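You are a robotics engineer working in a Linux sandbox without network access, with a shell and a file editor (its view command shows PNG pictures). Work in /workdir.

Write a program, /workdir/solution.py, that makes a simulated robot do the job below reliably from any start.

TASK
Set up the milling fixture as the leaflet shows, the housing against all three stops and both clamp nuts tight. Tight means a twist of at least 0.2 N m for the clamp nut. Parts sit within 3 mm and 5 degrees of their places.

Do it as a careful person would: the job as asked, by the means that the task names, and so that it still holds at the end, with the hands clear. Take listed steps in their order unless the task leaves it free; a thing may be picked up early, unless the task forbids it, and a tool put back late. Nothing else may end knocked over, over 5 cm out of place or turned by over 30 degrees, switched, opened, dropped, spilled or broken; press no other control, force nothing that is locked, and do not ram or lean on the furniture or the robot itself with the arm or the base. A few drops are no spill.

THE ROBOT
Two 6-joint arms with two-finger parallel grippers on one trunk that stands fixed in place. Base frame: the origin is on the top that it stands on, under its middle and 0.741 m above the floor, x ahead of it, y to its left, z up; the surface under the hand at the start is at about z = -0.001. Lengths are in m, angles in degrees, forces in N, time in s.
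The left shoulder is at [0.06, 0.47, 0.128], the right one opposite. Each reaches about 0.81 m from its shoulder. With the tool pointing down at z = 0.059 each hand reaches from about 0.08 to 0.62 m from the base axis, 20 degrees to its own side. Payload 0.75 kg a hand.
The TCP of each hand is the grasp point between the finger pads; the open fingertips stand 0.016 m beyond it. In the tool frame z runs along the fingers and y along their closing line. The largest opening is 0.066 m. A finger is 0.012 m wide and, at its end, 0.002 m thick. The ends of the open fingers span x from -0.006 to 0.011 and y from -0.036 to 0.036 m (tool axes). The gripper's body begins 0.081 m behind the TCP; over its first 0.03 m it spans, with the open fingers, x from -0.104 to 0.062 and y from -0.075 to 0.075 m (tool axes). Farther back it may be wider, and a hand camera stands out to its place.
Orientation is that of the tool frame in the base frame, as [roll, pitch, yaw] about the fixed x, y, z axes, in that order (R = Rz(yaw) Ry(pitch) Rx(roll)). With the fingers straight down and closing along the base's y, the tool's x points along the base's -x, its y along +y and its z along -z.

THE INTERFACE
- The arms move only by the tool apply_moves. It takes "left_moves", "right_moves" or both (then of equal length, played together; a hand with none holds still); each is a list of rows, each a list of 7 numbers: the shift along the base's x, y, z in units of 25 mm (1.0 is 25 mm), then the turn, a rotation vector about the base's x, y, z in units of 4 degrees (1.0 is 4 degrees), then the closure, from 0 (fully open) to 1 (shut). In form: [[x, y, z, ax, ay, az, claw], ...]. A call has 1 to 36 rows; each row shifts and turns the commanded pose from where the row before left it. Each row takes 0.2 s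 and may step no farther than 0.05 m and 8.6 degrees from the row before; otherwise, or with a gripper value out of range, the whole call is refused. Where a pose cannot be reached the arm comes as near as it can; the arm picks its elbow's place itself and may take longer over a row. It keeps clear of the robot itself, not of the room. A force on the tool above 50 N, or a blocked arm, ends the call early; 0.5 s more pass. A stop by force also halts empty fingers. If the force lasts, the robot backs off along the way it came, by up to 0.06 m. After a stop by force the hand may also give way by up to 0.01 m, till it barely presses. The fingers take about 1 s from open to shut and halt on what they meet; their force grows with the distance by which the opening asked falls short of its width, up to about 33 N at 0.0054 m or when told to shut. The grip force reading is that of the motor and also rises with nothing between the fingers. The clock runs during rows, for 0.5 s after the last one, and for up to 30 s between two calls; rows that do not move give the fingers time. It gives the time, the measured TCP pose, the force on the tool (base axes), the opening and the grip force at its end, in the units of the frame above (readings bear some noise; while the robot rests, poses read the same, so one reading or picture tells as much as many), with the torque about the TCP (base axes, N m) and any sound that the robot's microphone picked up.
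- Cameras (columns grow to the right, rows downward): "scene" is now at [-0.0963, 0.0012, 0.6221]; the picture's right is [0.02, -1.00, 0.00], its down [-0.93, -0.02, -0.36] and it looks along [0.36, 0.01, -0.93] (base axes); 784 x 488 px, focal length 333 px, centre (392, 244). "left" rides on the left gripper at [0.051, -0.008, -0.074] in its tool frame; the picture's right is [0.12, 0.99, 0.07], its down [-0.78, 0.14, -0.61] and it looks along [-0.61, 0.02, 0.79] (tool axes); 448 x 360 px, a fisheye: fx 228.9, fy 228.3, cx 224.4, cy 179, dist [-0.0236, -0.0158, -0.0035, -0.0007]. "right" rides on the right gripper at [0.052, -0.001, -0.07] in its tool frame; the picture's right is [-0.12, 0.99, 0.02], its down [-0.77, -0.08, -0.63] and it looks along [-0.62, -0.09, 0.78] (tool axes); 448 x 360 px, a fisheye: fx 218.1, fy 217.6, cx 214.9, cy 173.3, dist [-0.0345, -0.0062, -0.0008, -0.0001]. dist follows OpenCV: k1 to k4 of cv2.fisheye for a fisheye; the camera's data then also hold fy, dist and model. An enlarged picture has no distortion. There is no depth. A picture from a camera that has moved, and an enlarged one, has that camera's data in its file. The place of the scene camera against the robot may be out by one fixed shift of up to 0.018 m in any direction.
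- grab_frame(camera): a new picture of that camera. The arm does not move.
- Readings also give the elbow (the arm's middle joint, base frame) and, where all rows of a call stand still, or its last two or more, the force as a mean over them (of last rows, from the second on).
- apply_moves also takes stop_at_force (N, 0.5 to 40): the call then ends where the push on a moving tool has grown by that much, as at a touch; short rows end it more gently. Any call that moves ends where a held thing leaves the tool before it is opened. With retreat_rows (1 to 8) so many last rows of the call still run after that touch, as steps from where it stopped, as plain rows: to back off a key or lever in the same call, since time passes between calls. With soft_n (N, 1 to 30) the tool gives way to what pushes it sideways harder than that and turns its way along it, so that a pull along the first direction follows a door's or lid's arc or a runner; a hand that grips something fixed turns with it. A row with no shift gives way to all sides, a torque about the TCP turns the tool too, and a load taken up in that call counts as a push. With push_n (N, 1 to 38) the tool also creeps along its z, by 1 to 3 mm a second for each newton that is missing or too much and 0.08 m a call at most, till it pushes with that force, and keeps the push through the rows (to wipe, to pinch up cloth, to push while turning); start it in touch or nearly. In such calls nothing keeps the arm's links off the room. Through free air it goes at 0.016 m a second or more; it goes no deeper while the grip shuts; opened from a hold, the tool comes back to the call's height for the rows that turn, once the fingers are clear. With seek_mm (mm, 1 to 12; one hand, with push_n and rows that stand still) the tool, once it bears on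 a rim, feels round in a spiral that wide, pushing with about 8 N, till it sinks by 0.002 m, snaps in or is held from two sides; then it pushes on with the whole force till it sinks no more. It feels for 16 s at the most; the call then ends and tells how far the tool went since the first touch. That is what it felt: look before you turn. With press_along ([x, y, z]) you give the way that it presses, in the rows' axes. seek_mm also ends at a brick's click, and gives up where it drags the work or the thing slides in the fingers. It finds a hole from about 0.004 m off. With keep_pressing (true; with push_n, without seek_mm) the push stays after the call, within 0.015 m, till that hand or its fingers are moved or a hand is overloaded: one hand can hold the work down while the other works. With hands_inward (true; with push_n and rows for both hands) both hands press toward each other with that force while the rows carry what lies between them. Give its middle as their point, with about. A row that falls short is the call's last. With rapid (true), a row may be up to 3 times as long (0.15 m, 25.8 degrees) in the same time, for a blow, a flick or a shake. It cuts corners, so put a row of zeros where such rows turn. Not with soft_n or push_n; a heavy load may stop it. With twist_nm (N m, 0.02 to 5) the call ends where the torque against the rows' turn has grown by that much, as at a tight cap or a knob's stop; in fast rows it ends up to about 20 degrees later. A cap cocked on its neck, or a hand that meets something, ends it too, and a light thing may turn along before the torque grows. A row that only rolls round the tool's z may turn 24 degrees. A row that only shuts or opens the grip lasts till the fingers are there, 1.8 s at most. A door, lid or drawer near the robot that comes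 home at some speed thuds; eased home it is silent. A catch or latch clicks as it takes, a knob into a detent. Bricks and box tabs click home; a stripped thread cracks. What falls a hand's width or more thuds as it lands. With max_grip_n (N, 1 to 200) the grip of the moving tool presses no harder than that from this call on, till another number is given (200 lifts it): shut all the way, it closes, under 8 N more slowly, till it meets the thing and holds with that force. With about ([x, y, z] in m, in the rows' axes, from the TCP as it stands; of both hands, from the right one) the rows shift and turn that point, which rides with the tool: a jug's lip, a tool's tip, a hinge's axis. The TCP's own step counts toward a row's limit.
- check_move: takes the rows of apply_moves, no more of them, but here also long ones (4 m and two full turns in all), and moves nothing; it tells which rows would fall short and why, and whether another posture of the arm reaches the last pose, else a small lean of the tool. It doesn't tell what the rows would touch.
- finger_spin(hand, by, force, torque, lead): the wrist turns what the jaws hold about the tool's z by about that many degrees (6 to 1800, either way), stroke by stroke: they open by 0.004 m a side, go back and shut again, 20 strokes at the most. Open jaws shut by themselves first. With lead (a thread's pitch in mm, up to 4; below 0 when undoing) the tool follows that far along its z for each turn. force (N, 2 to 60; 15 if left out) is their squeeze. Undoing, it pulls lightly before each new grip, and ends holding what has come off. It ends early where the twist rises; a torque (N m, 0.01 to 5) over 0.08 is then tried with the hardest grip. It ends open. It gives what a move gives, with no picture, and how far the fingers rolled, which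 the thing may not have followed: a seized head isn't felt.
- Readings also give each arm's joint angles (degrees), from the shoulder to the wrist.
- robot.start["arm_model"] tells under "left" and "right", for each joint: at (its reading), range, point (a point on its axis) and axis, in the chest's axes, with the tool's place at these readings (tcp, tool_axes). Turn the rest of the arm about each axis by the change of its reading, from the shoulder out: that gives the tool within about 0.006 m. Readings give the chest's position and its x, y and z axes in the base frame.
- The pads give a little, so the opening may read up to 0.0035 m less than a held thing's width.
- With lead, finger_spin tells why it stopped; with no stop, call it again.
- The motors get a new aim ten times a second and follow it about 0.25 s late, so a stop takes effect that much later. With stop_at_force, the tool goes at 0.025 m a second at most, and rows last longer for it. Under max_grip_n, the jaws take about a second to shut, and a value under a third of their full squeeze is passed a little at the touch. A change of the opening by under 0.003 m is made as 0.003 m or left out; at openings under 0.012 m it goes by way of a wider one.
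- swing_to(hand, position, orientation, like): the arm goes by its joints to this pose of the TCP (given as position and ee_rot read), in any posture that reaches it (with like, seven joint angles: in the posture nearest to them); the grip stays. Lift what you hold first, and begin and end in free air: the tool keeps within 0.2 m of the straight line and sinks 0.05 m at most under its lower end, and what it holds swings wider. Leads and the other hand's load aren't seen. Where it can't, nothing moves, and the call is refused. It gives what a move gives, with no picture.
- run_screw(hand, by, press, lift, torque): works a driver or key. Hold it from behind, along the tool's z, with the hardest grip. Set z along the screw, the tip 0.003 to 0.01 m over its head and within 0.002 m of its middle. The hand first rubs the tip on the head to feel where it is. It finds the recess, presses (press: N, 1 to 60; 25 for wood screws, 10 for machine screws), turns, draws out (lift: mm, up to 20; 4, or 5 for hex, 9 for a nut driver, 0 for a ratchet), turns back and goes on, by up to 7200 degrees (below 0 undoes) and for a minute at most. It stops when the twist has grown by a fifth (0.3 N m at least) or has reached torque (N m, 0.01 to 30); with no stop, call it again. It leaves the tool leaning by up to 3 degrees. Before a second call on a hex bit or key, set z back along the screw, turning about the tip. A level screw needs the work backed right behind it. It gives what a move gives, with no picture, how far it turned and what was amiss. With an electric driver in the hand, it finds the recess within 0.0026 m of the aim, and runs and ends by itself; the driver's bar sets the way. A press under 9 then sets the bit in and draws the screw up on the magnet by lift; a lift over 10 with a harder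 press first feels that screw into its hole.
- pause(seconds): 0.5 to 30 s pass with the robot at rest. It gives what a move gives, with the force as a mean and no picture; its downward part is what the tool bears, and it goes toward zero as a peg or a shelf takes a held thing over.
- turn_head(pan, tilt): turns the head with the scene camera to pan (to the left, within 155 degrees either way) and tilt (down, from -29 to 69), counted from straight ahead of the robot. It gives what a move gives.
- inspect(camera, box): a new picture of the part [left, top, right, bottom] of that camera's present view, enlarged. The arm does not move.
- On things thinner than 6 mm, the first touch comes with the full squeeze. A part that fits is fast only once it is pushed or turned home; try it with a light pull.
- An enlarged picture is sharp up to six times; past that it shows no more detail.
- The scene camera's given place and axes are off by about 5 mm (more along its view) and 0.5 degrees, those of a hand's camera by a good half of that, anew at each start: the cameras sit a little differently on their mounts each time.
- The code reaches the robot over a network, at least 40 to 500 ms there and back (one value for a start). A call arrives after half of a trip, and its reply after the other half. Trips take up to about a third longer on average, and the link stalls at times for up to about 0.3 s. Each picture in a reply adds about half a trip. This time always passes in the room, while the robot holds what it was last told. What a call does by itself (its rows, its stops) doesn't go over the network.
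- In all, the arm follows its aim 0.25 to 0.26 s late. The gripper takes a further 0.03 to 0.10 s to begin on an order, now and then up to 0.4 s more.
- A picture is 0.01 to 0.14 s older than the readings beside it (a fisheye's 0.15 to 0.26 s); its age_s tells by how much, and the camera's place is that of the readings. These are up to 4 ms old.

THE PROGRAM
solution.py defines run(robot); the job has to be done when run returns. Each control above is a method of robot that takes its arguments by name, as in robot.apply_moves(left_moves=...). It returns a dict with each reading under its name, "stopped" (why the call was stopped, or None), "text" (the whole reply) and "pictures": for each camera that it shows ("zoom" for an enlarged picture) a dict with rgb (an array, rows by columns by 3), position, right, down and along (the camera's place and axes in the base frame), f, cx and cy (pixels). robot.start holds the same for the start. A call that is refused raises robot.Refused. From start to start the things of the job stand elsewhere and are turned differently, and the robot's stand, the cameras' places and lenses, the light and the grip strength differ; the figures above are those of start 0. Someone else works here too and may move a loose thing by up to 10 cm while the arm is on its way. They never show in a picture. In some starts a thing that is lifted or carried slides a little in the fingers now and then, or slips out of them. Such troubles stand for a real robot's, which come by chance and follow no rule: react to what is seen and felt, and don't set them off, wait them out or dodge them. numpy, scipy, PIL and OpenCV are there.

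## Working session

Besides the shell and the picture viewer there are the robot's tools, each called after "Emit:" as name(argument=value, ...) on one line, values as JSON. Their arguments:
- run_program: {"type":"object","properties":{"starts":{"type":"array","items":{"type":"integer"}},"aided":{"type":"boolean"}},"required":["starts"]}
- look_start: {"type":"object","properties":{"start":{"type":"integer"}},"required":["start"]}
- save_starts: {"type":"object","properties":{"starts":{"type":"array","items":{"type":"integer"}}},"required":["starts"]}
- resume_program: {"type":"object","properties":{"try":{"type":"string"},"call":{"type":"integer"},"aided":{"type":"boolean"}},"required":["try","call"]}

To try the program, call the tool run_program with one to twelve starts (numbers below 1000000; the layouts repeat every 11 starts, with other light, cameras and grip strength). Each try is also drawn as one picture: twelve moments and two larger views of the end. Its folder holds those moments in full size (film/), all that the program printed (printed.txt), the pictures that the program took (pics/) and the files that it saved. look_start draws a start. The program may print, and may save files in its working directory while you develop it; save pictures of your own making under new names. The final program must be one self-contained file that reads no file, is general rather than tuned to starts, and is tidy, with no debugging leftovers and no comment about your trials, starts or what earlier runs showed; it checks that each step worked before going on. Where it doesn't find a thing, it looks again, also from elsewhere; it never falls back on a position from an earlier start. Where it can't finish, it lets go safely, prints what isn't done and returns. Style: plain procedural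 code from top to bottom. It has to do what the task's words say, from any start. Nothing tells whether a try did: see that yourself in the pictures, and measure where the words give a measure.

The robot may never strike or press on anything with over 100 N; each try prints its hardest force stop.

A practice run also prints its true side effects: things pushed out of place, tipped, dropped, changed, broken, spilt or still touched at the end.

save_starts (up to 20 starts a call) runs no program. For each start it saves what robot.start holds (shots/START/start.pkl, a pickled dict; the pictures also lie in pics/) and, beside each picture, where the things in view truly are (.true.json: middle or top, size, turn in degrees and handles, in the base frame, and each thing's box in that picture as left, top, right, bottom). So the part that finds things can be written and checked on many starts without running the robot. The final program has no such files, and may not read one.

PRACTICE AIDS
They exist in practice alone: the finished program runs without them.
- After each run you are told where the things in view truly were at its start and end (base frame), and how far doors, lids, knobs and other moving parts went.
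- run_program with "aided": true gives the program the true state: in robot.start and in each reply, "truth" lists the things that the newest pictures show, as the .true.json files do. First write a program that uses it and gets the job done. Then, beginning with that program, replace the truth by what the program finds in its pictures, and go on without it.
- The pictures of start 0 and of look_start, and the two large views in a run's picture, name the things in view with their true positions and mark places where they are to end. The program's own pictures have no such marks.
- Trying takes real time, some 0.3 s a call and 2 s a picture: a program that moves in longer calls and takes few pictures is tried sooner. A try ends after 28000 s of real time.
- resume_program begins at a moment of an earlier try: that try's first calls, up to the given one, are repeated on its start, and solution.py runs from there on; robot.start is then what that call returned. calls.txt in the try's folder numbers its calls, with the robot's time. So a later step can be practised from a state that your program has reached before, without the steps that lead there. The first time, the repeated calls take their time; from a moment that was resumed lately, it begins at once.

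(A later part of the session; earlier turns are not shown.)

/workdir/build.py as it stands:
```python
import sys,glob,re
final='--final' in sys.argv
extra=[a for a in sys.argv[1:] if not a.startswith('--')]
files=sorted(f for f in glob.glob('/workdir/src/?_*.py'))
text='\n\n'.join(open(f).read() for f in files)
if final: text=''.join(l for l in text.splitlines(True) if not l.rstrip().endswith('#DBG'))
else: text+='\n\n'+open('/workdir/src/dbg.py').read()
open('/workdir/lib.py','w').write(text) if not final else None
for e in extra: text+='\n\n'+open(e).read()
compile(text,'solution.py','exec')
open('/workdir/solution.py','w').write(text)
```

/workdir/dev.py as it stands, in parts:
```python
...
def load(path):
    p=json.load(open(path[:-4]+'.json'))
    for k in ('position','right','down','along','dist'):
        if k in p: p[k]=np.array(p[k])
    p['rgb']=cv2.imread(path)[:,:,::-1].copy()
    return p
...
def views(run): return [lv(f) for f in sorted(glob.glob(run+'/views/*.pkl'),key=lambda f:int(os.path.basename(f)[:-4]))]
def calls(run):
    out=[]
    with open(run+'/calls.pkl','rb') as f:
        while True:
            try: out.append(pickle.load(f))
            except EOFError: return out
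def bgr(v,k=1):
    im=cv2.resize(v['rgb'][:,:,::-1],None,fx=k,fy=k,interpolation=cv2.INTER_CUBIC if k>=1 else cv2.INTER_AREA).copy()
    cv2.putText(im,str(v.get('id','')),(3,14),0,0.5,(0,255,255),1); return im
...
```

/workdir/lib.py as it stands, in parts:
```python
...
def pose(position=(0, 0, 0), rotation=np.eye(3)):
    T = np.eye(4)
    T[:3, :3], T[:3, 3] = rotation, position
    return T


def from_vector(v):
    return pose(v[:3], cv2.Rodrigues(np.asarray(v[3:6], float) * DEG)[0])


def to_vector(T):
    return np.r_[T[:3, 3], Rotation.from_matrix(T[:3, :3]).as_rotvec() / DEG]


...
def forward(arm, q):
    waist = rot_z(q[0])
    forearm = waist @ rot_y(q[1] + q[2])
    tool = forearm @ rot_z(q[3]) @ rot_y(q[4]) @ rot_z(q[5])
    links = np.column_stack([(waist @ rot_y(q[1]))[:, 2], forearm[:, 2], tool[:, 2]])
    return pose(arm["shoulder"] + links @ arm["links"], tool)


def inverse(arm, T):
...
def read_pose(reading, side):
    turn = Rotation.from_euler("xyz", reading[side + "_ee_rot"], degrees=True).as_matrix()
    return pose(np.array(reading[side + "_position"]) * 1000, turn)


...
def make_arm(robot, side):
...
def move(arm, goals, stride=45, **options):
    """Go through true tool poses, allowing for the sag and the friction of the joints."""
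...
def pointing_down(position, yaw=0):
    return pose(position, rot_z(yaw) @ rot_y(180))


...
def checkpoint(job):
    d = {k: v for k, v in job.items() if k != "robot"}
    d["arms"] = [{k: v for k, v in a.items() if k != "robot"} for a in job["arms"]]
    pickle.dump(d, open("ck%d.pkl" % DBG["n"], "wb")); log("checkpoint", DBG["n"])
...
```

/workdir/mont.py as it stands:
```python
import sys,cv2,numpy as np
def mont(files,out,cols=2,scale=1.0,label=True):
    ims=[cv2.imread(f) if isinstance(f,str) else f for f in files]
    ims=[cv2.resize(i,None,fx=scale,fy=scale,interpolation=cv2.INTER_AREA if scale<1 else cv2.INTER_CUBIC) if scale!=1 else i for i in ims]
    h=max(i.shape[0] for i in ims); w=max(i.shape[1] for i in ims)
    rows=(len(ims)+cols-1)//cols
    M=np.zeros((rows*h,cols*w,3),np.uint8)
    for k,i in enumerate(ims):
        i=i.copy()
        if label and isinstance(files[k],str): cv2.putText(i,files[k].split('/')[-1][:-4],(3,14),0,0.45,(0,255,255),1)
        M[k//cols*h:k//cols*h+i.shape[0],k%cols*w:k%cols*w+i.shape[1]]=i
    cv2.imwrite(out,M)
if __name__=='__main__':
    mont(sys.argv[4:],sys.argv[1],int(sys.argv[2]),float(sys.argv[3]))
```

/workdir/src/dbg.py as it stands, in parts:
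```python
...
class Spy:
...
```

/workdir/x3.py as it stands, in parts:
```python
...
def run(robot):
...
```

```bash
cd /workdir && grep -v calibration runs/011_start0/log.txt | head -40; echo; grep -v calibration runs/011_start7/log.txt | head -90
```

```text
[2 2s] fingers left [-0.61 -0.17  4.21] 0.82
[4 5s] fingers right [-1.48  1.34  1.9 ] 0.94
[7 7s] adjust rms 0.10 max 0.32 plate [203.69   8.45  18.39] -85.45 len 272.27 table -3.01
[10 12s] adjust rms 0.08 max 0.32 plate [204.16   4.9   18.3 ] -85.59 len 271.64 table -3.05
[34 47s] adjust rms 0.55 max 1.81 plate [196.52   4.06  19.76] -85.39 len 269.04 table -1.38
[34 47s] [ 0.25 -0.1   0.21 -1.86  0.33 -5.73 -0.   -0.    0.01 -0.08  0.03 -0.    0.3   0.34  0.19  0.   -0.18 -0.   -0.76 -0.21  4.27 -0.23 -0.28 -0.08]
[38 54s] adjust rms 0.52 max 1.81 plate [198.48   4.88  19.43] -85.18 len 269.03 table -1.71
[62 89s] adjust rms 0.57 max 1.98 plate [198.39   6.81  19.71] -85.19 len 269.21 table -1.44
[62 89s] [-0.61  0.25 -0.49  2.06  1.55  2.19 -0.    0.   -0.02 -0.01 -0.   -0.   -0.33 -2.28 -0.3   0.05 -0.1  -0.01 -1.64  1.47  1.9   0.08 -0.08  0.02]
[63 93s] checkpoint 63
[63 93s] ===== rest pad left [136. 337.  18.]
[66 96s] seen [133.65 337.    18.28] 0.70
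[68 100s]    . settle left 0 [  5.07  -3.08 -12.19] [ 0.99  2.93  1.02  0.07 -4.62  0.6 ]
[69 101s]    . settle left 1 [  5.36  -3.22 -10.2 ] [ 1.05  2.51  0.81  0.08 -4.14  0.55]
[70 102s]    . settle left 2 [  5.36  -3.22 -10.2 ] [ 1.05  2.51  0.81  0.08 -4.14  0.55]
[71 103s]    . settle left 3 [  5.36  -3.22 -10.2 ] [ 1.05  2.51  0.81  0.08 -4.14  0.55]
[72 104s]    . settle left 4 [  5.36  -3.22 -10.2 ] [ 1.05  2.51  0.81  0.08 -4.14  0.55]
[73 106s]    . settle left 5 [ 4.81 -2.33 -9.2 ] [ 1.07  2.2   0.78  0.05 -3.65  0.51]
[73 106s] miss [ 4.81 -2.33 -9.2 ]
[74 107s] width 0.00 [-0.7 -1.3  1.2] moved [-4.79  2.35  8.85]
[76 109s] lift [ 2.56 -1.05  2.99] [-0.8  0.8 -1.1] 0.00
[77 111s] lift [ 1.09 -4.01  9.35] [-0.6  0.2 -2.2] 0.00
[78 112s] lift [ 3.36 -3.83 17.95] [-0.8 -1.2 -1.6] 0.00
[79 113s] lift [  9.59 -14.3   41.25] [ 0.4 -0.4 -2.8] 0.00
[80 113s] in hand [-0.15  0.03 -0.02 -0.03  0.02 -0.  ] 0.08 truth (array([136., 342.,  18.]), 0) [138.56 324.84  67.83] 0.35
[83 118s] in hand [-0.71  0.01 -0.15  0.02 -0.62 -0.  ] 0.04 truth (array([221., 249.,  18.]), 0) [241.07  47.68  16.84] 3.51
[85 121s] plate [ 0.67  0.23 -0.6 ] 0.76
[85 121s]    . settle left 0 [ 0.39 -2.32 11.98] [-0.19 -2.16  1.06  0.28 -1.17  0.01]
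[86 123s]    . settle left 1 [0.56 1.45 8.99] [ 0.07 -1.76  1.05  0.13 -0.49  0.14]
[87 124s]    . settle left 2 [-0.49  1.24 -1.47] [ 0.05 -0.02  0.34 -0.1  -0.17 -0.3 ]
[88 126s]    . settle left 3 [ 0.16  0.12 -1.15] [ 0.1   0.28 -0.21 -0.16  0.21  0.28]
[88 126s] miss [ 0.16  0.12 -1.15]
[90 128s] down 13 [-2.45  2.9  13.33] [-0.5  1.8  0.4] 0.00
[92 130s] down 9 [0.92 2.91 9.37] [-1.4  2.3  0.2] 0.00
[94 132s] down 4 [0.39 0.14 4.04] [-0.7  1.7  0.3] 0.00
[96 135s] down -1 [-0.69  3.41 -1.9 ] [ 0.7 -1.5  4.4] 0.00
[99 138s] result (array([221., 249.,  18.]), 0) [213.23  44.9   18.63]
[100 143s] ===== rest pad left [221. 249.  18.]
[103 146s] seen [221.   249.    17.79] 0.00
[105 151s]    . settle left 0 [-5.76  1.47 -8.72] [-0.91  1.27  0.62  0.25 -0.51 -1.03]

[2 2s] fingers left [ 6.94  0.43 -0.19] 0.88
[4 3s] fingers right [ 3.65  4.62 -2.55] 0.91
[7 4s] adjust rms 0.10 max 0.19 plate [ 188.34 -103.93   18.5 ] -90.61 len 273.75 table -3.01
[10 8s] adjust rms 0.08 max 0.22 plate [ 191.56 -100.74   15.43] -90.64 len 274.73 table -6.16
[34 37s] adjust rms 0.53 max 1.77 plate [189.29 -95.29  16.08] -90.69 len 268.46 table -5.01
[34 37s] [-0.56 -0.21 -0.08  0.77 -0.1  -0.98 -0.   -0.    0.04 -0.    0.02 -0.   -0.41 -0.53  1.22 -0.    0.24  0.    6.8   0.46 -0.29 -0.23  0.33 -0.02]
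[38 44s] adjust rms 0.50 max 1.78 plate [192.29 -94.99  16.17] -90.43 len 268.47 table -4.92
[62 72s] adjust rms 0.58 max 2.26 plate [192.61 -95.05  16.03] -90.39 len 268.46 table -5.07
[62 72s] [ 0.26  0.    0.14 -0.75 -0.54 -1.17  0.    0.01 -0.   -0.01 -0.11  0.   -0.59  0.48  0.07 -0.07 -0.16 -0.    3.53  4.71 -2.55  0.09 -0.   -0.02]
[63 75s] checkpoint 63
[63 75s] ===== rest pad left [342. 198.  13.]
[66 78s] seen [342.72 197.24  14.12] 0.70
[68 82s]    . settle left 0 [-0.81  0.88 -5.43] [-0.04  0.58  0.33  0.11 -0.54 -0.19]
[69 83s]    . settle left 1 [ 2.34 -2.78  2.35] [ 0.01  0.17 -0.81 -0.16  0.38 -0.11]
[70 84s]    . settle left 2 [ 2.45 -2.7   2.25] [ 0.03  0.1  -0.68 -0.17  0.18  0.22]
[71 85s]    . settle left 3 [ 1.82 -1.02  2.16] [ 0.   -0.31 -0.01  0.16 -0.37  0.01]
[72 86s]    . settle left 4 [-0.78 -0.7   1.75] [-0.   -0.34  0.14 -0.33 -0.05  0.08]
[73 87s]    . settle left 5 [-0.36  0.77  1.46] [ 0.03 -0.27  0.09  0.02  0.2   0.02]
[73 87s] miss [-0.36  0.77  1.46]
[74 88s] width 13.90 [ 1.1 -1.5 -0.3] moved [-0.17 -0.24 -1.45]
[76 89s] lift [-0.08  0.13  4.99] [ 1.1 -1.3 -2. ] 13.90
[77 90s] lift [-0.57  0.56  9.18] [-1.2 -0.2 -2.6] 13.90
[78 92s] lift [ 0.75 -0.6  15.77] [-0.6 -0.2 -3.3] 13.90
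[79 92s] lift [ 1.14 -1.14 42.82] [-0.1  0.8 -1.7] 13.90
[80 92s] in hand [ 1.12 -0.02  0.62  0.12  2.19  0.  ] 0.62 truth (array([344., 197.,  56.]), 0) [344.86 195.77  55.62] 2.07
[83 96s] in hand [ 0.07  0.05  0.03 -0.67  1.06  0.  ] 0.61 truth (array([209., -58.,  68.]), 3) [210.21 -58.78  67.41] 1.59
[85 99s] plate [ 0.7   0.49 -1.19] 0.64
[85 99s]    . settle left 0 [-3.64  0.02 -7.19] [-0.26 -0.03  1.44 -0.24 -1.47 -0.07]
[86 100s]    . settle left 1 [-1.45  0.2  -1.  ] [-0.09 -0.12  0.41 -0.13 -0.31  0.34]
[87 101s]    . settle left 2 [ 1.17 -0.81  2.7 ] [ 0.01 -0.16 -0.23  0.2   0.09  0.01]
[88 102s]    . settle left 3 [ 0.45 -1.31  2.79] [ 0.11 -0.17 -0.24 -0.24  0.03 -0.01]
[89 103s]    . settle left 4 [ 0.96 -0.31  1.2 ] [ 0.08 -0.17  0.08  0.01 -0.15  0.  ]
[90 104s]    . settle left 5 [0.78 1.55 1.5 ] [ 0.06 -0.15 -0.01  0.14  0.41 -0.24]
[91 105s]    . settle left 6 [-0.97 -2.33  1.3 ] [-0.04 -0.13 -0.02 -0.3  -0.41 -0.26]
[92 106s]    . settle left 7 [-0.4  -0.95  1.5 ] [-0.02 -0.2   0.07 -0.11 -0.2   0.33]
[93 106s]    . settle left 8 [ 0.06  0.75 -1.39] [-0.03  0.12  0.06  0.14  0.05  0.25]
[93 106s] miss [ 0.06  0.75 -1.39]
[95 109s] down 13 [ 0.79 -1.87 15.79] [ 0.1 -1.   1.3] 13.90
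[97 110s] down 9 [ 1.58 -1.45 12.9 ] [ 0.7 -2.7  8.3] 13.90
[99 112s] down 4 [ 1.38 -1.98 12.9 ] [ 0.4  2.5 11.7] 13.90
[101 114s] down -1 [ 1.37 -1.95 12.9 ] [-1.3  8.3 20.8] 13.90
[104 118s] result (array([197., -57.,  23.]), 90) [210.82 -58.24  14.36]
[105 122s] ===== rest pad left [178. 245.  13.]
[108 125s] seen [179.16 244.04  14.41] 0.75
[110 128s]    . settle left 0 [ 2.2  -4.4  -1.07] [-0.01  0.71 -0.54 -0.05 -0.65  0.03]
[111 129s]    . settle left 1 [ 2.66 -4.26  2.62] [ 0.08 -0.21 -0.44 -0.01 -0.4   0.09]
[112 130s]    . settle left 2 [ 0.65 -0.6   1.82] [-0.07 -0.21 -0.22  0.22  0.31 -0.12]
[113 131s]    . settle left 3 [-0.28  0.32  1.12] [-0.05 -0.2  -0.05  0.05  0.32  0.02]
[114 132s]    . settle left 4 [-0.59  0.29  0.32] [-0.08 -0.16  0.1  -0.02  0.03 -0.06]
[115 133s]    . settle left 5 [ 0.38 -0.91 -0.18] [ 0.06  0.21 -0.19 -0.13  0.01  0.26]
[115 133s] miss [ 0.38 -0.91 -0.18]
[116 134s] width 13.90 [ 1.1  0.3 -1.1] moved [-0.86  1.23  0.18]
[118 135s] lift [ 0.34 -0.46  4.59] [-0.4  1.4 -2.3] 13.90
[119 136s] lift [ 0.87 -1.6  11.67] [-0.1  0.2 -1.4] 13.90
[120 138s] lift [-0.48 -0.94 17.35] [ 0.5  0.5 -2.1] 13.90
[121 139s] lift [-0.01 -0.86 41.49] [-0.3  1.1 -2.8] 13.90
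[122 139s] in hand [ 0.25  0.06  0.12 -0.42  1.21 -0.  ] 0.65 truth (array([178., 245.,  55.]), 0) [178.55 244.45  55.72] 1.11
[125 142s] in hand [-0.16 -0.11  0.09  0.76  0.32 -0.  ] 0.67 truth (array([177., -54.,  46.]), 2) [176.93 -54.73  46.93] 0.67
[127 144s] plate [ 0.15 -0.8  -0.62] 0.69
[127 144s]    . settle left 0 [-0.98 -3.4  -4.33] [ 0.03 -0.15  1.12 -0.47 -2.11  0.06]
[128 144s]    . settle left 1 [ 0.29  3.34 -3.44] [ 0.06 -0.15  0.94  0.1  -0.32  0.19]
[129 146s]    . settle left 2 [-0.54  1.44  1.37] [-0.01 -0.15  0.   -0.05  0.45  0.06]
[130 146s]    . settle left 3 [-0.1  -0.83  3.57] [-0.01 -0.2  -0.33 -0.06  0.32 -0.03]
[131 147s]    . settle left 4 [ 0.05 -1.44  3.47] [-0.03 -0.25 -0.21 -0.    0.04 -0.06]
[132 148s]    . settle left 5 [ 0.35 -1.74  3.37] [-0.   -0.16 -0.36 -0.    0.1  -0.04]
[133 149s]    . settle left 6 [ 0.71  0.37 -0.43] [-0.02  0.1  -0.1   0.23  0.14 -0.01]
[134 150s]    . settle left 7 [ 0.3  -0.79 -0.53] [-0.05  0.08 -0.03  0.16 -0.2   0.06]
[135 151s]    . settle left 8 [-1.67  0.69 -0.63] [-0.05  0.02  0.07 -0.27  0.15  0.06]
[135 151s] miss [-1.67  0.69 -0.63]
[137 153s] down 13 [ 0.22 -0.58 14.33] [ 0.5 -1.3  0.3] 13.90
[139 154s] down 9 [-0.47  0.37  9.64] [ 0.4 -0.9  0.5] 13.90
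[141 156s] down 4 [-0.53  0.72  1.85] [0.1 0.9 3.6] 13.90
[143 157s] down -1 [-0.51  0.17  1.85] [ 0.8 -3.7  5.8] 13.90
[146 161s] result (array([175., -58.,  15.]), 0) [175.76 -59.29  14.93]
[147 165s] ===== stop pin left [359. 153.  20.]
[150 168s] seen [359.39 152.38  13.82] 0.61
[152 171s]    . settle left 0 [-0.61  0.23 -3.59] [-0.13  0.12  0.58  0.23 -0.87 -0.28]
[153 172s]    . settle left 1 [-0.31 -1.78  3.79] [-0.16 -0.36 -0.24 -0.08  0.28 -0.07]
[154 174s]    . settle left 2 [ 0.59 -0.16  3.99] [ 0.04 -0.42 -0.17  0.    0.36  0.29]
[155 175s]    . settle left 3 [1.42 0.22 1.8 ] [ 0.09 -0.26  0.03  0.16 -0.15  0.16]
[156 176s]    . settle left 4 [-0.99  0.45 -0.61] [ 0.05 -0.04  0.2  -0.25 -0.05 -0.07]
[157 177s]    . settle left 5 [-1.19  1.82 -0.91] [ 0.06  0.01  0.18 -0.01  0.28  0.22]
[157 177s] miss [-1.19  1.82 -0.91]
[158 178s] width 16.90 [ 2.  -3.5  0.3] moved [ 0.34 -1.51  0.4 ]
[160 179s] lift [-0.48  0.63  3.29] [ 0.8  0.  -2.2] 16.90
[161 180s] lift [-0.05  0.37 10.28] [-0.7  0.  -2.7] 16.90
[162 182s] lift [ 0.06  0.4  18.87] [ 0.2  0.2 -2.7] 16.90
[163 183s] lift [ 0.85 -0.46 45.13] [ 0.3 -0.2 -2.7] 16.90
[164 183s] in hand [ 0.45 -0.15 -0.2   0.12 -2.    0.  ] 0.55 truth (array([360., 151.,  65.]), 0) [360.91 150.21  65.36] 2.40
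[167 186s] in hand [ 0.39  0.11 -0.46 -0.16 -0.41  0.  ] 0.56 truth (array([226., -58.,  72.]), 0) [226.67 -58.49  71.71] 2.79
```

```bash
cd /workdir && python3 - <<'EOF'
from dev import *
C=calls('runs/011_start0')
for n,k,kw,o in C:
    if n in (67,68,69,74,105,106): print(n,o['text'][:420].replace('\n',' | '),o['left_joint angles'])
print([ (t['name'],t['size'],t['centre']) for t in json.load(open('shots/0/pics/000_scene.true.json'))['things']][:2] if 0 else open('shots/0/pics/000_scene.true.json').read()[:500].replace('\n','').replace(' ',''))
V={v['id']:v for v in views('runs/011_start0')}
mont([bgr(V[i]) for i in (66,75,103,85)],'v/a.png',4,.85)
EOF
grep -v calibration runs/011_start0/log.txt | sed -n 38,50p
```

```text
67 t: 98.6 | left_position: [0.1368, 0.3372, 0.0544] | left_ee_rot: [179.0, 1.0, 172.7] | left_ft_force: [0.2, -0.3, 2.0] | left_torque: [0.05, 0.0, 0.02] | left_grip_width: 0.031 | left_finger_force: 0.0 | left_joint angles: [61.7, -29.7, 0.0, 152.9, -1.6, 57.1, 55.3] | left_elbow: [0.0142, 0.5549, 0.4181] | right_position: [0.2754, -0.4024, 0.2684] | right_ee_rot: [-177.8, 2.0, -178.1] | right_ft_force: [-0.1, 0.1, -2.8] | right_torque: [0.0 [61.7, -29.7, 0.0, 152.9, -1.6, 57.1, 55.3]
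68 t: 99.8 | left_position: [0.1368, 0.3369, 0.0499] | left_ee_rot: [179.0, 0.9, 172.4] | left_ft_force: [-0.5, -0.7, 1.1] | left_torque: [0.03, 0.0, 0.05] | left_grip_width: 0.031 | left_finger_force: 0.2 | left_joint angles: [61.7, -28.9, 0.0, 153.4, -1.6, 55.8, 55.0] | left_elbow: [0.0161, 0.552, 0.4189] | left hand out of reach, approached as far as the arm can: row 2 (row 2: the arm would meet the robot's body; short by 0.005 m and  [61.7, -28.9, 0.0, 153.4, -1.6, 55.8, 55.0]
69 t: 101.0 | left_position: [0.1365, 0.337, 0.0479] | left_ee_rot: [178.9, 0.8, 172.3] | left_ft_force: [-0.9, -0.2, 1.8] | left_torque: [0.05, 0.0, 0.07] | left_grip_width: 0.031 | left_finger_force: 0.1 | left_joint angles: [61.7, -28.4, 0.0, 153.6, -1.6, 55.3, 54.9] | left_elbow: [0.017, 0.55, 0.4199] | left hand out of reach, approached as far as the arm can: row 2 (row 2: the arm would meet the robot's body; short by 0.004 m and 0. [61.7, -28.4, 0.0, 153.6, -1.6, 55.3, 54.9]
74 t: 106.9 | left_position: [0.1371, 0.336, 0.0465] | left_ee_rot: [179.0, 0.8, 172.2] | left_ft_force: [-0.7, -1.3, 1.2] | left_mean force: [-0.66, -0.73, 1.64] | left_torque: [0.02, 0.0, 0.07] | left_grip_width: 0.0 | left_finger_force: 25.5 | left_joint angles: [61.7, -28.0, 0.0, 153.6, -1.5, 54.8, 54.7] | left_elbow: [0.018, 0.5481, 0.421] | right_position: [0.2754, -0.4024, 0.2684] | right_ee_rot: [-177.8, 2.0, -178.1] | right_ft_force:  [61.7, -28.0, 0.0, 153.6, -1.5, 54.8, 54.7]
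105 t: 150.6 | left_position: [0.2337, 0.2445, 0.0453] | left_ee_rot: [-179.5, 2.0, 172.7] | left_ft_force: [-3.3, 5.0, 12.9] | left_torque: [-0.15, 0.13, 0.01] | left_grip_width: 0.0307 | left_finger_force: 0.1 | left_joint angles: [53.2, -3.1, 0.0, 131.4, -1.4, 50.0, 46.7] | left_elbow: [0.086, 0.435, 0.4308] | right_position: [0.2756, -0.4023, 0.2686] | right_ee_rot: [-177.8, 2.0, -178.1] | right_ft_force: [0.1, 0.2, -2.2] | right_torque: [0 [53.2, -3.1, 0.0, 131.4, -1.4, 50.0, 46.7]
106 t: 152.4 | left_position: [0.2334, 0.2417, 0.0448] | left_ee_rot: [-178.7, 3.0, 173.1] | left_ft_force: [0.9, 3.1, 29.3] | left_torque: [-0.35, 0.08, -0.03] | left_grip_width: 0.0304 | left_finger_force: 0.0 | left_joint angles: [53.6, -3.4, 0.0, 131.9, -1.7, 48.6, 47.7] | left_elbow: [0.085, 0.4359, 0.4309] | right_position: [0.2756, -0.4023, 0.2686] | right_ee_rot: [-177.8, 2.0, -178.1] | right_ft_force: [-0.1, 0.7, -1.7] | right_torque:  [53.6, -3.4, 0.0, 131.9, -1.7, 48.6, 47.7]
{"time_s":0.0,"things":[{"name":"fixtureplate","centre":[0.202,0.007,0.04],"size":[0.269,0.134,0.082],"yaw":-85.0,"tilt":0,"foot_top_z":[-0.001,0.081],"box":[322,179,462,250]},{"name":"restpad","centre":[0.136,0.337,0.018],"size":[0.015,0.015,0.024],"yaw":147.0,"tilt":0,"foot_top_z":[0.006,0.03],"box":[212,232,222,242]},{"name":"restpad","centre":[0.221,0.249,0.018],"size":[0.015,0.015,0.024],"yaw":-45.0,"tilt":0,"foot_top_z":[0.00
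[100 143s] ===== rest pad left [221. 249.  18.]
[103 146s] seen [221.   249.    17.79] 0.00
[105 151s]    . settle left 0 [-5.76  1.47 -8.72] [-0.91  1.27  0.62  0.25 -0.51 -1.03]
[106 152s]    . settle left 1 [-5.71  4.28 -8.17] [-0.39  1.57  0.09 -0.06  0.96  0.09]
[107 154s]    . settle left 2 [-5.19  4.07 -8.17] [-0.33  1.57  0.1  -0.06  0.81  0.25]
[108 155s]    . settle left 3 [-4.21  2.94 -8.08] [-0.32  1.55  0.11 -0.03  0.39  0.24]
[109 157s] STOP left stopped in row 3 (left hand): the force on the tool passed its limit at 53 N (the readings are from after the stop); the commanded pose is now the measured one
[109 157s] miss [-4.21  2.94 -8.08]
[110 158s] width 0.00 [-0.6 -0.8  2. ] moved [ 4.98 -5.16  9.4 ]
[112 161s] lift [ 4.08 -4.81  6.07] [-1.2  0.  -0.9] 0.00
[113 162s] lift [ 1.25 -1.72  9.38] [-0.5  0.4 -2.3] 0.00
[114 164s] lift [ 0.27 -0.78 15.26] [ 0.2  0.5 -2.1] 0.00
[115 165s] lift [  8.5  -10.14  38.6 ] [-1.4 -0.1 -2.3] 0.00
```

View /workdir/v/a.png

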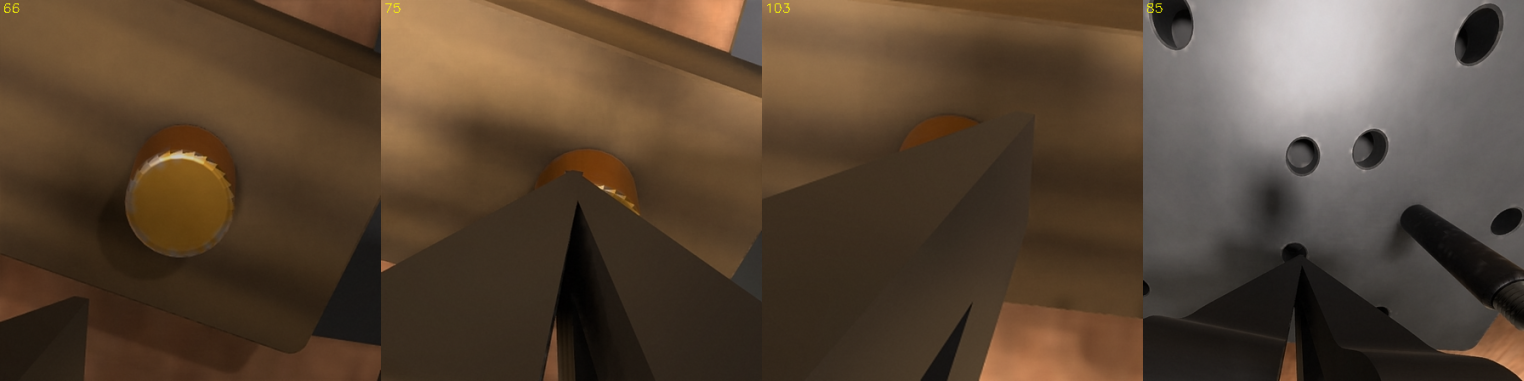

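```bash
cd /workdir
cat > t5.py <<'EOF'
from dev import *
from lib import *
import sys
def series(run,side,first=0):
    st=pickle.load(open('shots/%s/start.pkl'%run.split('start')[-1],'rb'))
    class R: start=st
    a=make_arm(R,side);T=a['command'];out=[]
    for n,k,kw,o in calls(run):
        if k=='apply_moves' and side+'_moves' in kw:
            for r in kw[side+'_moves']:
                r=np.array(r);T=pose(T[:3,3]+r[:3]*25,from_vector(np.r_[0,0,0,r[3:6]*4])[:3,:3]@T[:3,:3])
            q=inverse(a,read_pose(o,side))
            if o['stopped']: T=read_pose(o,side)
            out.append((n,inverse(a,T),q,len(kw[side+'_moves']),np.array(o[side+'_ft_force']),np.array(o[side+'_torque'])))
    return a,out
if __name__=='__main__':
    a,S=series('runs/011_start7','left')
    for p,c in zip(S,S[1:]):
        if 62<c[0]<96 or 123<c[0]<137: print('%3d %2d'%(c[0],c[3]),' | '.join('%5.2f %5.2f %5.2f'%(np.clip(c[1][j]-p[1][j],-9,9),np.clip(c[2][j]-p[2][j],-9,9),c[1][j]-c[2][j]) for j in range(5)))
EOF
python3 t5.py
```

```text
 64  9 -9.00 -9.00  0.36 |  9.00  9.00  0.52 | -3.27 -2.92  0.52 | -0.40 -0.12 -0.83 | -9.00 -9.00 -0.66
 65  1  0.00 -0.00  0.36 |  0.00  0.09  0.43 |  0.00  0.04  0.48 |  0.00 -0.00 -0.82 |  0.00 -0.13 -0.53
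 67  5  0.05  0.02  0.38 |  3.82  3.70  0.54 |  1.83  2.53 -0.22 | -0.27 -0.25 -0.85 | -5.18 -5.73  0.02
 68  3  0.03  0.07  0.34 |  1.40  1.45  0.49 | -0.09 -0.03 -0.28 | -0.01 -0.13 -0.74 | -2.08 -2.19  0.12
 69  3 -0.04 -0.05  0.35 |  0.63  0.41  0.71 |  1.28  1.14 -0.14 |  0.40  0.28 -0.61 | -0.90 -0.92  0.15
 70  2  0.01 -0.02  0.39 |  0.16  0.07  0.81 | -0.95 -0.12 -0.97 | -0.40  0.00 -1.01 |  0.37  0.20  0.32
 71  2  0.03  0.03  0.39 |  0.10  0.41  0.50 | -0.69 -0.67 -1.00 | -0.17 -0.32 -0.86 |  0.17  0.55 -0.06
 72  3  0.00  0.01  0.39 | -1.07  0.03 -0.60 | -0.02 -0.15 -0.86 |  0.40  0.49 -0.95 | -0.38 -0.32 -0.12
 73  2 -0.00 -0.04  0.42 | -0.34 -0.08 -0.87 |  0.94  0.05  0.02 | -0.40 -0.35 -1.00 | -0.06 -0.25  0.08
 74  1  0.00  0.00  0.42 |  0.00 -0.03 -0.83 |  0.00  0.05 -0.03 |  0.00  0.01 -1.00 |  0.00  0.12 -0.05
 76  4 -0.00  0.00  0.42 | -0.55 -0.54 -0.84 | -1.22 -0.29 -0.96 | -0.00  0.01 -1.01 |  1.13  0.83  0.26
 77  2 -0.00 -0.01  0.42 | -0.50 -0.53 -0.82 | -0.39 -0.13 -1.22 | -0.01  0.00 -1.02 |  0.86  0.66  0.46
 78  3  0.00  0.00  0.42 | -0.59 -0.37 -1.04 | -0.70 -0.91 -1.01 | -0.02  0.01 -1.05 |  1.23  1.28  0.41
 79  2 -0.01 -0.00  0.41 | -2.34 -2.52 -0.86 | -2.00 -2.11 -0.91 | -0.03 -0.07 -1.01 |  4.14  4.28  0.27
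 81 12 -9.00 -9.00  0.51 |  9.00  9.00 -0.24 | -9.00 -9.00 -0.15 |  2.59  2.67 -1.09 |  9.00  9.00 -0.34
 82  1  0.00  0.03  0.48 |  0.00 -0.05 -0.19 |  0.00  0.55 -0.70 |  0.00 -0.07 -1.03 |  0.00 -0.37  0.04
 84  7 -0.48  0.03 -0.03 |  2.68  2.69 -0.20 |  1.45  0.64  0.11 |  1.16  1.08 -0.94 | -2.13 -1.82 -0.27
 86  3 -0.26 -0.17 -0.11 | -0.02  0.09 -0.32 |  1.44  1.02  0.53 | -0.40 -0.11 -1.23 | -1.53 -1.17 -0.63
 87  2 -0.09 -0.10 -0.10 | -0.98  0.04 -1.33 |  0.41  0.64  0.30 | -0.13 -0.33 -1.03 | -0.31 -0.39 -0.54
 88  2  0.01 -0.10  0.01 | -0.16  0.01 -1.50 | -0.96  0.02 -0.68 |  0.40  0.45 -1.07 |  0.36  0.06 -0.25
 89  2  0.59  0.03  0.57 | -0.17 -0.00 -1.66 | -0.25 -0.32 -0.60 | -0.41 -0.25 -1.22 |  0.02  0.18 -0.40
 90  2  0.08  0.03  0.63 | -0.17 -0.02 -1.81 |  0.96  0.08  0.27 |  0.01 -0.13 -1.08 | -0.36 -0.56 -0.20
 91  1  0.06  0.09  0.60 | -0.15 -0.02 -1.94 | -0.01  0.01  0.25 |  0.40  0.44 -1.12 |  0.41  0.82 -0.61
 92  1 -0.04 -0.02  0.58 | -0.13  0.07 -2.14 | -0.02 -0.09  0.32 | -0.41 -0.18 -1.34 | -0.42 -0.21 -0.82
 93  1 -0.02  0.01  0.54 | -0.20 -0.32 -2.02 |  0.07  0.02  0.38 | -0.12 -0.26 -1.20 | -0.21 -0.26 -0.77
 95  9 -0.03  0.03  0.48 |  1.53 -0.07 -0.43 |  0.48  0.63  0.23 |  0.41  0.07 -0.86 | -0.60 -1.11 -0.26
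124  1  0.00 -0.00  0.35 |  0.00 -0.04  2.97 |  0.00  0.24 -5.56 |  0.00  0.00 -1.57 |  0.00 -0.21  5.50
126  2  0.02 -0.00  0.38 |  0.86  1.63  2.20 | -0.33 -0.90 -4.99 | -0.61 -0.11 -2.06 | -1.17  0.14  4.19
128  1  0.03 -0.03  0.45 | -0.69 -0.00  1.51 |  1.50  0.17 -3.66 | -0.48 -0.57 -1.97 | -2.12 -1.78  3.85
129  2  0.51  0.07  0.88 | -0.15 -0.00  1.36 |  0.95  0.94 -3.66 |  0.41  0.15 -1.71 | -0.32 -0.77  4.30
130  1 -0.01 -0.00  0.88 | -0.15  0.05  1.17 |  0.00  0.34 -3.99 | -0.05  0.01 -1.77 |  0.45  0.12  4.63
131  2 -0.01  0.02  0.85 | -0.20  0.05  0.92 | -0.96 -0.12 -4.83 | -0.35 -0.06 -2.07 |  0.32  0.28  4.67
132  1 -0.03 -0.02  0.85 | -0.25 -0.09  0.76 | -0.22  0.15 -5.20 | -0.00  0.00 -2.07 |  0.03 -0.06  4.76
133  1 -0.00  0.01  0.84 | -0.16 -0.26  0.86 | -0.37 -0.26 -5.31 | -0.00 -0.24 -1.84 |  0.09 -0.04  4.89
134  4 -0.02  0.04  0.78 |  1.32  0.03  2.16 | -0.10 -0.07 -5.34 |  0.40  0.07 -1.50 |  0.14  0.34  4.69
135  2 -0.54 -0.01  0.25 |  0.08  0.05  2.18 | -0.03 -0.11 -5.27 |  0.17  0.43 -1.77 | -0.36 -0.35  4.67
```

```bash
cd /workdir && python3 - <<'EOF'
from dev import *
C=calls('runs/011_start7')
import re
seen=set()
for run in('runs/011_start7','runs/011_start0'):
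  for n,k,kw,o in calls(run):
    for l in o['text'].split('\n'):
        if not re.match(r'(t|left_\w+|right_\w+|left_joint angles|right_joint angles|chest \w+|head pan, tilt|\w+_mean force):',l):
            key=re.sub(r'[-\d.]+','#',l)[:60]
            if key not in seen: seen.add(key);print(run[-1],n,l[:500])
print([k for k in C[-1][3]])
EOF
cat > x4.py <<'EOF'
def run(robot):
    robot=Spy(robot)
    A=[make_arm(robot,h) for h in('left','right')]
    move(A[0],[pointing_down([200,30,130])]);move(A[1],[pointing_down([260,-280,130])])
    rng=np.random.default_rng(int(abs(A[0]['joints'][1])*100))
    q0=[inverse(a,a['command']) for a in A]
    def go(d,hold=0):
        kw={}
        for a,q in zip(A,q0):
            T=forward(a,q+d)
            turn = to_vector(pose(rotation=T[:3, :3] @ a["command"][:3, :3].T))[3:]
            kw[a['side']+'_moves']=[[float(v) for v in (*(T[:3, 3] - a["command"][:3, 3]) / 25, *turn / 4, 0)]]+[[0.]*7]*hold
            a['command']=T
        robot.apply_moves(**kw)
    d=np.zeros(6)
    for sg in(1,-1):
        for i in range(35):
            d=d+sg*np.array([.05,-.08,.06,.05,.05,.05]);go(d)
    for i in range(110):
        d=d*.6+rng.normal(size=6)*np.array([.5,.8,.6,.4,.45,.4]);go(d);go(d,2)
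        if i%10==0: go(d,10)
EOF
python3 build.py x4.py
```

```text
7 1 left joints allow a turn about the tool's z of: [190.0, -150.0]
7 3 right joints allow a turn about the tool's z of: [150.0, -190.0]
7 6 taken
7 102 left hand out of reach, approached as far as the arm can: row 1 (row 1: the arm can't take that pose from this posture; short by 0.0 m and 3.0 degrees)
0 109 stops so far: 1, the hardest at 53 N
0 109 stopped in row 3 (left hand): the force on the tool passed its limit at 53 N (the readings are from after the stop); the commanded pose is now the measured one
0 240 right hand out of reach, approached as far as the arm can: row 3 (row 3: the arm would meet the other arm; short by 0.021 m and 0.0 degrees)
0 260 stopped in row 11 (right hand): the arm was blocked (hand on something outside); the commanded pose is now the measured one
0 278 heard: thud
['stopped', 'text', 't', 'left_position', 'left_ee_rot', 'left_ft_force', 'left_torque', 'left_grip_width', 'left_finger_force', 'left_joint angles', 'left_elbow', 'right_position', 'right_ee_rot', 'right_ft_force', 'right_torque', 'right_grip_width', 'right_finger_force', 'right_joint angles', 'right_elbow', "left joints allow a turn about the tool's z of", 'chest position', 'chest axes', 'head pan, tilt', 'truth']
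```

Emit:
run_program(starts=[0,7], aided=true)

```text
start 0: the program ran to its end; ended at 381 s after 303 calls; force stops 0; side effects: none; picture: runs/012_start0/film.png
truly, at the start (base frame, m): fixture plate middle [0.202, 0.007, 0.04], turned -85.0 degrees; rest pad middle [0.136, 0.337, 0.018], turned 147.0 degrees; rest pad middle [0.221, 0.249, 0.018], turned -45.0 degrees; rest pad middle [0.116, 0.243, 0.018], turned 106.0 degrees; stop pin middle [0.217, 0.344, 0.024], turned -6.0 degrees; stop pin middle [0.219, 0.297, 0.024], turned -167.0 degrees; stop pin middle [0.126, 0.29, 0.024], turned 90.0 degrees; heel post middle [0.309, -0.182, 0.032], turned 157.0 degrees; heel post middle [0.312, -0.23, 0.032], turned 26.0 degrees; setting block middle [0.316, -0.297, 0.025], turned 93.0 degrees; bearing housing middle [0.186, -0.215, 0.013], turned -73.0 degrees; strap clamp middle [0.059, -0.222, 0.005], turned -77.0 degrees; strap clamp middle [0.192, -0.346, 0.005], turned -121.0 degrees; clamp nut middle [0.035, 0.28, 0.006], turned -123.0 degrees; clamp nut middle [0.039, 0.124, 0.006], turned -87.0 degrees; leaflet middle [0.437, 0.117, 0.135], turned -96.0 degrees
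truly, at the end (base frame, m): fixture plate middle [0.202, 0.007, 0.04], turned -85.0 degrees; rest pad middle [0.136, 0.337, 0.018], turned 147.0 degrees; rest pad middle [0.221, 0.249, 0.018], turned -45.0 degrees; rest pad middle [0.116, 0.243, 0.018], turned 106.0 degrees; stop pin middle [0.217, 0.344, 0.024], turned -6.0 degrees; stop pin middle [0.219, 0.297, 0.024], turned -167.0 degrees; stop pin middle [0.126, 0.29, 0.024], turned 90.0 degrees; heel post middle [0.309, -0.182, 0.032], turned 157.0 degrees; heel post middle [0.312, -0.23, 0.032], turned 26.0 degrees; setting block middle [0.316, -0.297, 0.025], turned 93.0 degrees; bearing housing middle [0.186, -0.215, 0.013], turned -73.0 degrees; strap clamp middle [0.059, -0.222, 0.005], turned -77.0 degrees; strap clamp middle [0.192, -0.346, 0.005], turned -121.0 degrees; clamp nut middle [0.035, 0.28, 0.006], turned -123.0 degrees; clamp nut middle [0.039, 0.124, 0.006], turned -87.0 degrees; heel block middle [0.313, -0.249, 0.009], turned -87.0 degrees

start 7: the program ran to its end; ended at 309 s after 303 calls; force stops 0; side effects: none; picture: runs/012_start7/film.png
truly, at the start (base frame, m): fixture plate middle [0.193, -0.095, 0.035], turned -90.0 degrees; rest pad middle [0.342, 0.198, 0.013], turned -14.0 degrees; rest pad middle [0.178, 0.245, 0.013], turned 45.0 degrees; rest pad middle [0.195, 0.2, 0.013], turned 0.0 degrees; stop pin middle [0.359, 0.153, 0.02], turned -19.0 degrees; stop pin middle [0.323, -0.364, 0.02], turned 107.0 degrees; stop pin middle [0.161, 0.29, 0.02], turned 120.0 degrees; heel post middle [0.325, 0.243, 0.028], turned -64.0 degrees; heel post middle [0.317, -0.411, 0.028], turned 65.0 degrees; setting block middle [0.308, -0.478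, 0.021], turned 82.0 degrees; bearing housing middle [0.143, -0.316, 0.009], turned -63.0 degrees; strap clamp middle [-0.005, -0.21, 0.0], turned -63.0 degrees; strap clamp middle [0.185, -0.518, 0.0], turned -85.0 degrees; clamp nut middle [0.052, 0.187, 0.002], turned -54.0 degrees; clamp nut middle [0.116, 0.099, 0.002], turned -62.0 degrees; heel block middle [0.315, -0.431, 0.004], turned -98.0 degrees
truly, at the end (base frame, m): fixture plate middle [0.193, -0.095, 0.035], turned -90.0 degrees; rest pad middle [0.342, 0.198, 0.013], turned -14.0 degrees; rest pad middle [0.178, 0.245, 0.013], turned 45.0 degrees; rest pad middle [0.195, 0.2, 0.013], turned 0.0 degrees; stop pin middle [0.359, 0.153, 0.02], turned -19.0 degrees; stop pin middle [0.323, -0.364, 0.02], turned 107.0 degrees; stop pin middle [0.161, 0.29, 0.02], turned 120.0 degrees; heel post middle [0.325, 0.243, 0.028], turned -64.0 degrees; heel post middle [0.317, -0.411, 0.028], turned 65.0 degrees; setting block middle [0.308, -0.478, 0.021], turned 82.0 degrees; bearing housing middle [0.143, -0.316, 0.009], turned -63.0 degrees; strap clamp middle [-0.005, -0.21, 0.0], turned -63.0 degrees; strap clamp middle [0.185, -0.518, 0.0], turned -85.0 degrees; clamp nut middle [0.052, 0.187, 0.002], turned -54.0 degrees; clamp nut middle [0.116, 0.099, 0.002], turned -62.0 degrees; heel block middle [0.315, -0.431, 0.004], turned -98.0 degrees
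```

```bash
cd /workdir && python3 -c "import matplotlib" ; cat > t6.py <<'EOF'
from t5 import *
W=np.full((6*190,1500,3),255,'u1')
a,S=series('runs/012_start7','left')
C=np.array([s[1] for s in S]);Q=np.array([s[2] for s in S])
for j in range(6):
    m=Q[:,j].mean();off=(C-Q)[:,j].mean();k=45
    y=lambda v:int(j*190+95-(v-m)*k)
    for g in np.arange(-2,2.1,.5): cv2.line(W,(0,y(m+g)),(1150,y(m+g)),(225,225,225),1)
    for i in range(1,190):
        cv2.line(W,(i*6-6,y(C[i-1,j]-off)),(i*6,y(C[i,j]-off)),(255,120,0),1)
        cv2.line(W,(i*6-6,y(Q[i-1,j])),(i*6,y(Q[i,j])),(0,0,255),1);cv2.circle(W,(i*6,y(Q[i,j])),1,(0,0,255),-1)
    cv2.line(W,(1180,j*190+95),(1480,j*190+95),(200,200,200),1);cv2.line(W,(1330,j*190),(1330,j*190+190),(200,200,200),1)
    for i in range(72,len(S)-1):
        if S[i][3]==1:
            L=C[i,j]-off-Q[i-1,j];cv2.circle(W,(int(1330+L*70),int(j*190+95-(Q[i+1,j]-Q[i-1,j])*70)),2,(0,0,0),-1)
cv2.imwrite('v/a.png',W)
print([round(o['t'],1) for n,k,kw,o in calls('runs/012_start7')[70:84]])
EOF
python3 t6.py
```

```text
[59.4, 60.2, 61.0, 62.2, 65.0, 65.8, 66.9, 67.7, 68.9, 69.8, 70.9, 71.7, 72.9, 73.7]Traceback (most recent call last):
  File "<string>", line 1, in <module>
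    import matplotlib
ModuleNotFoundError: No module named 'matplotlib'
```

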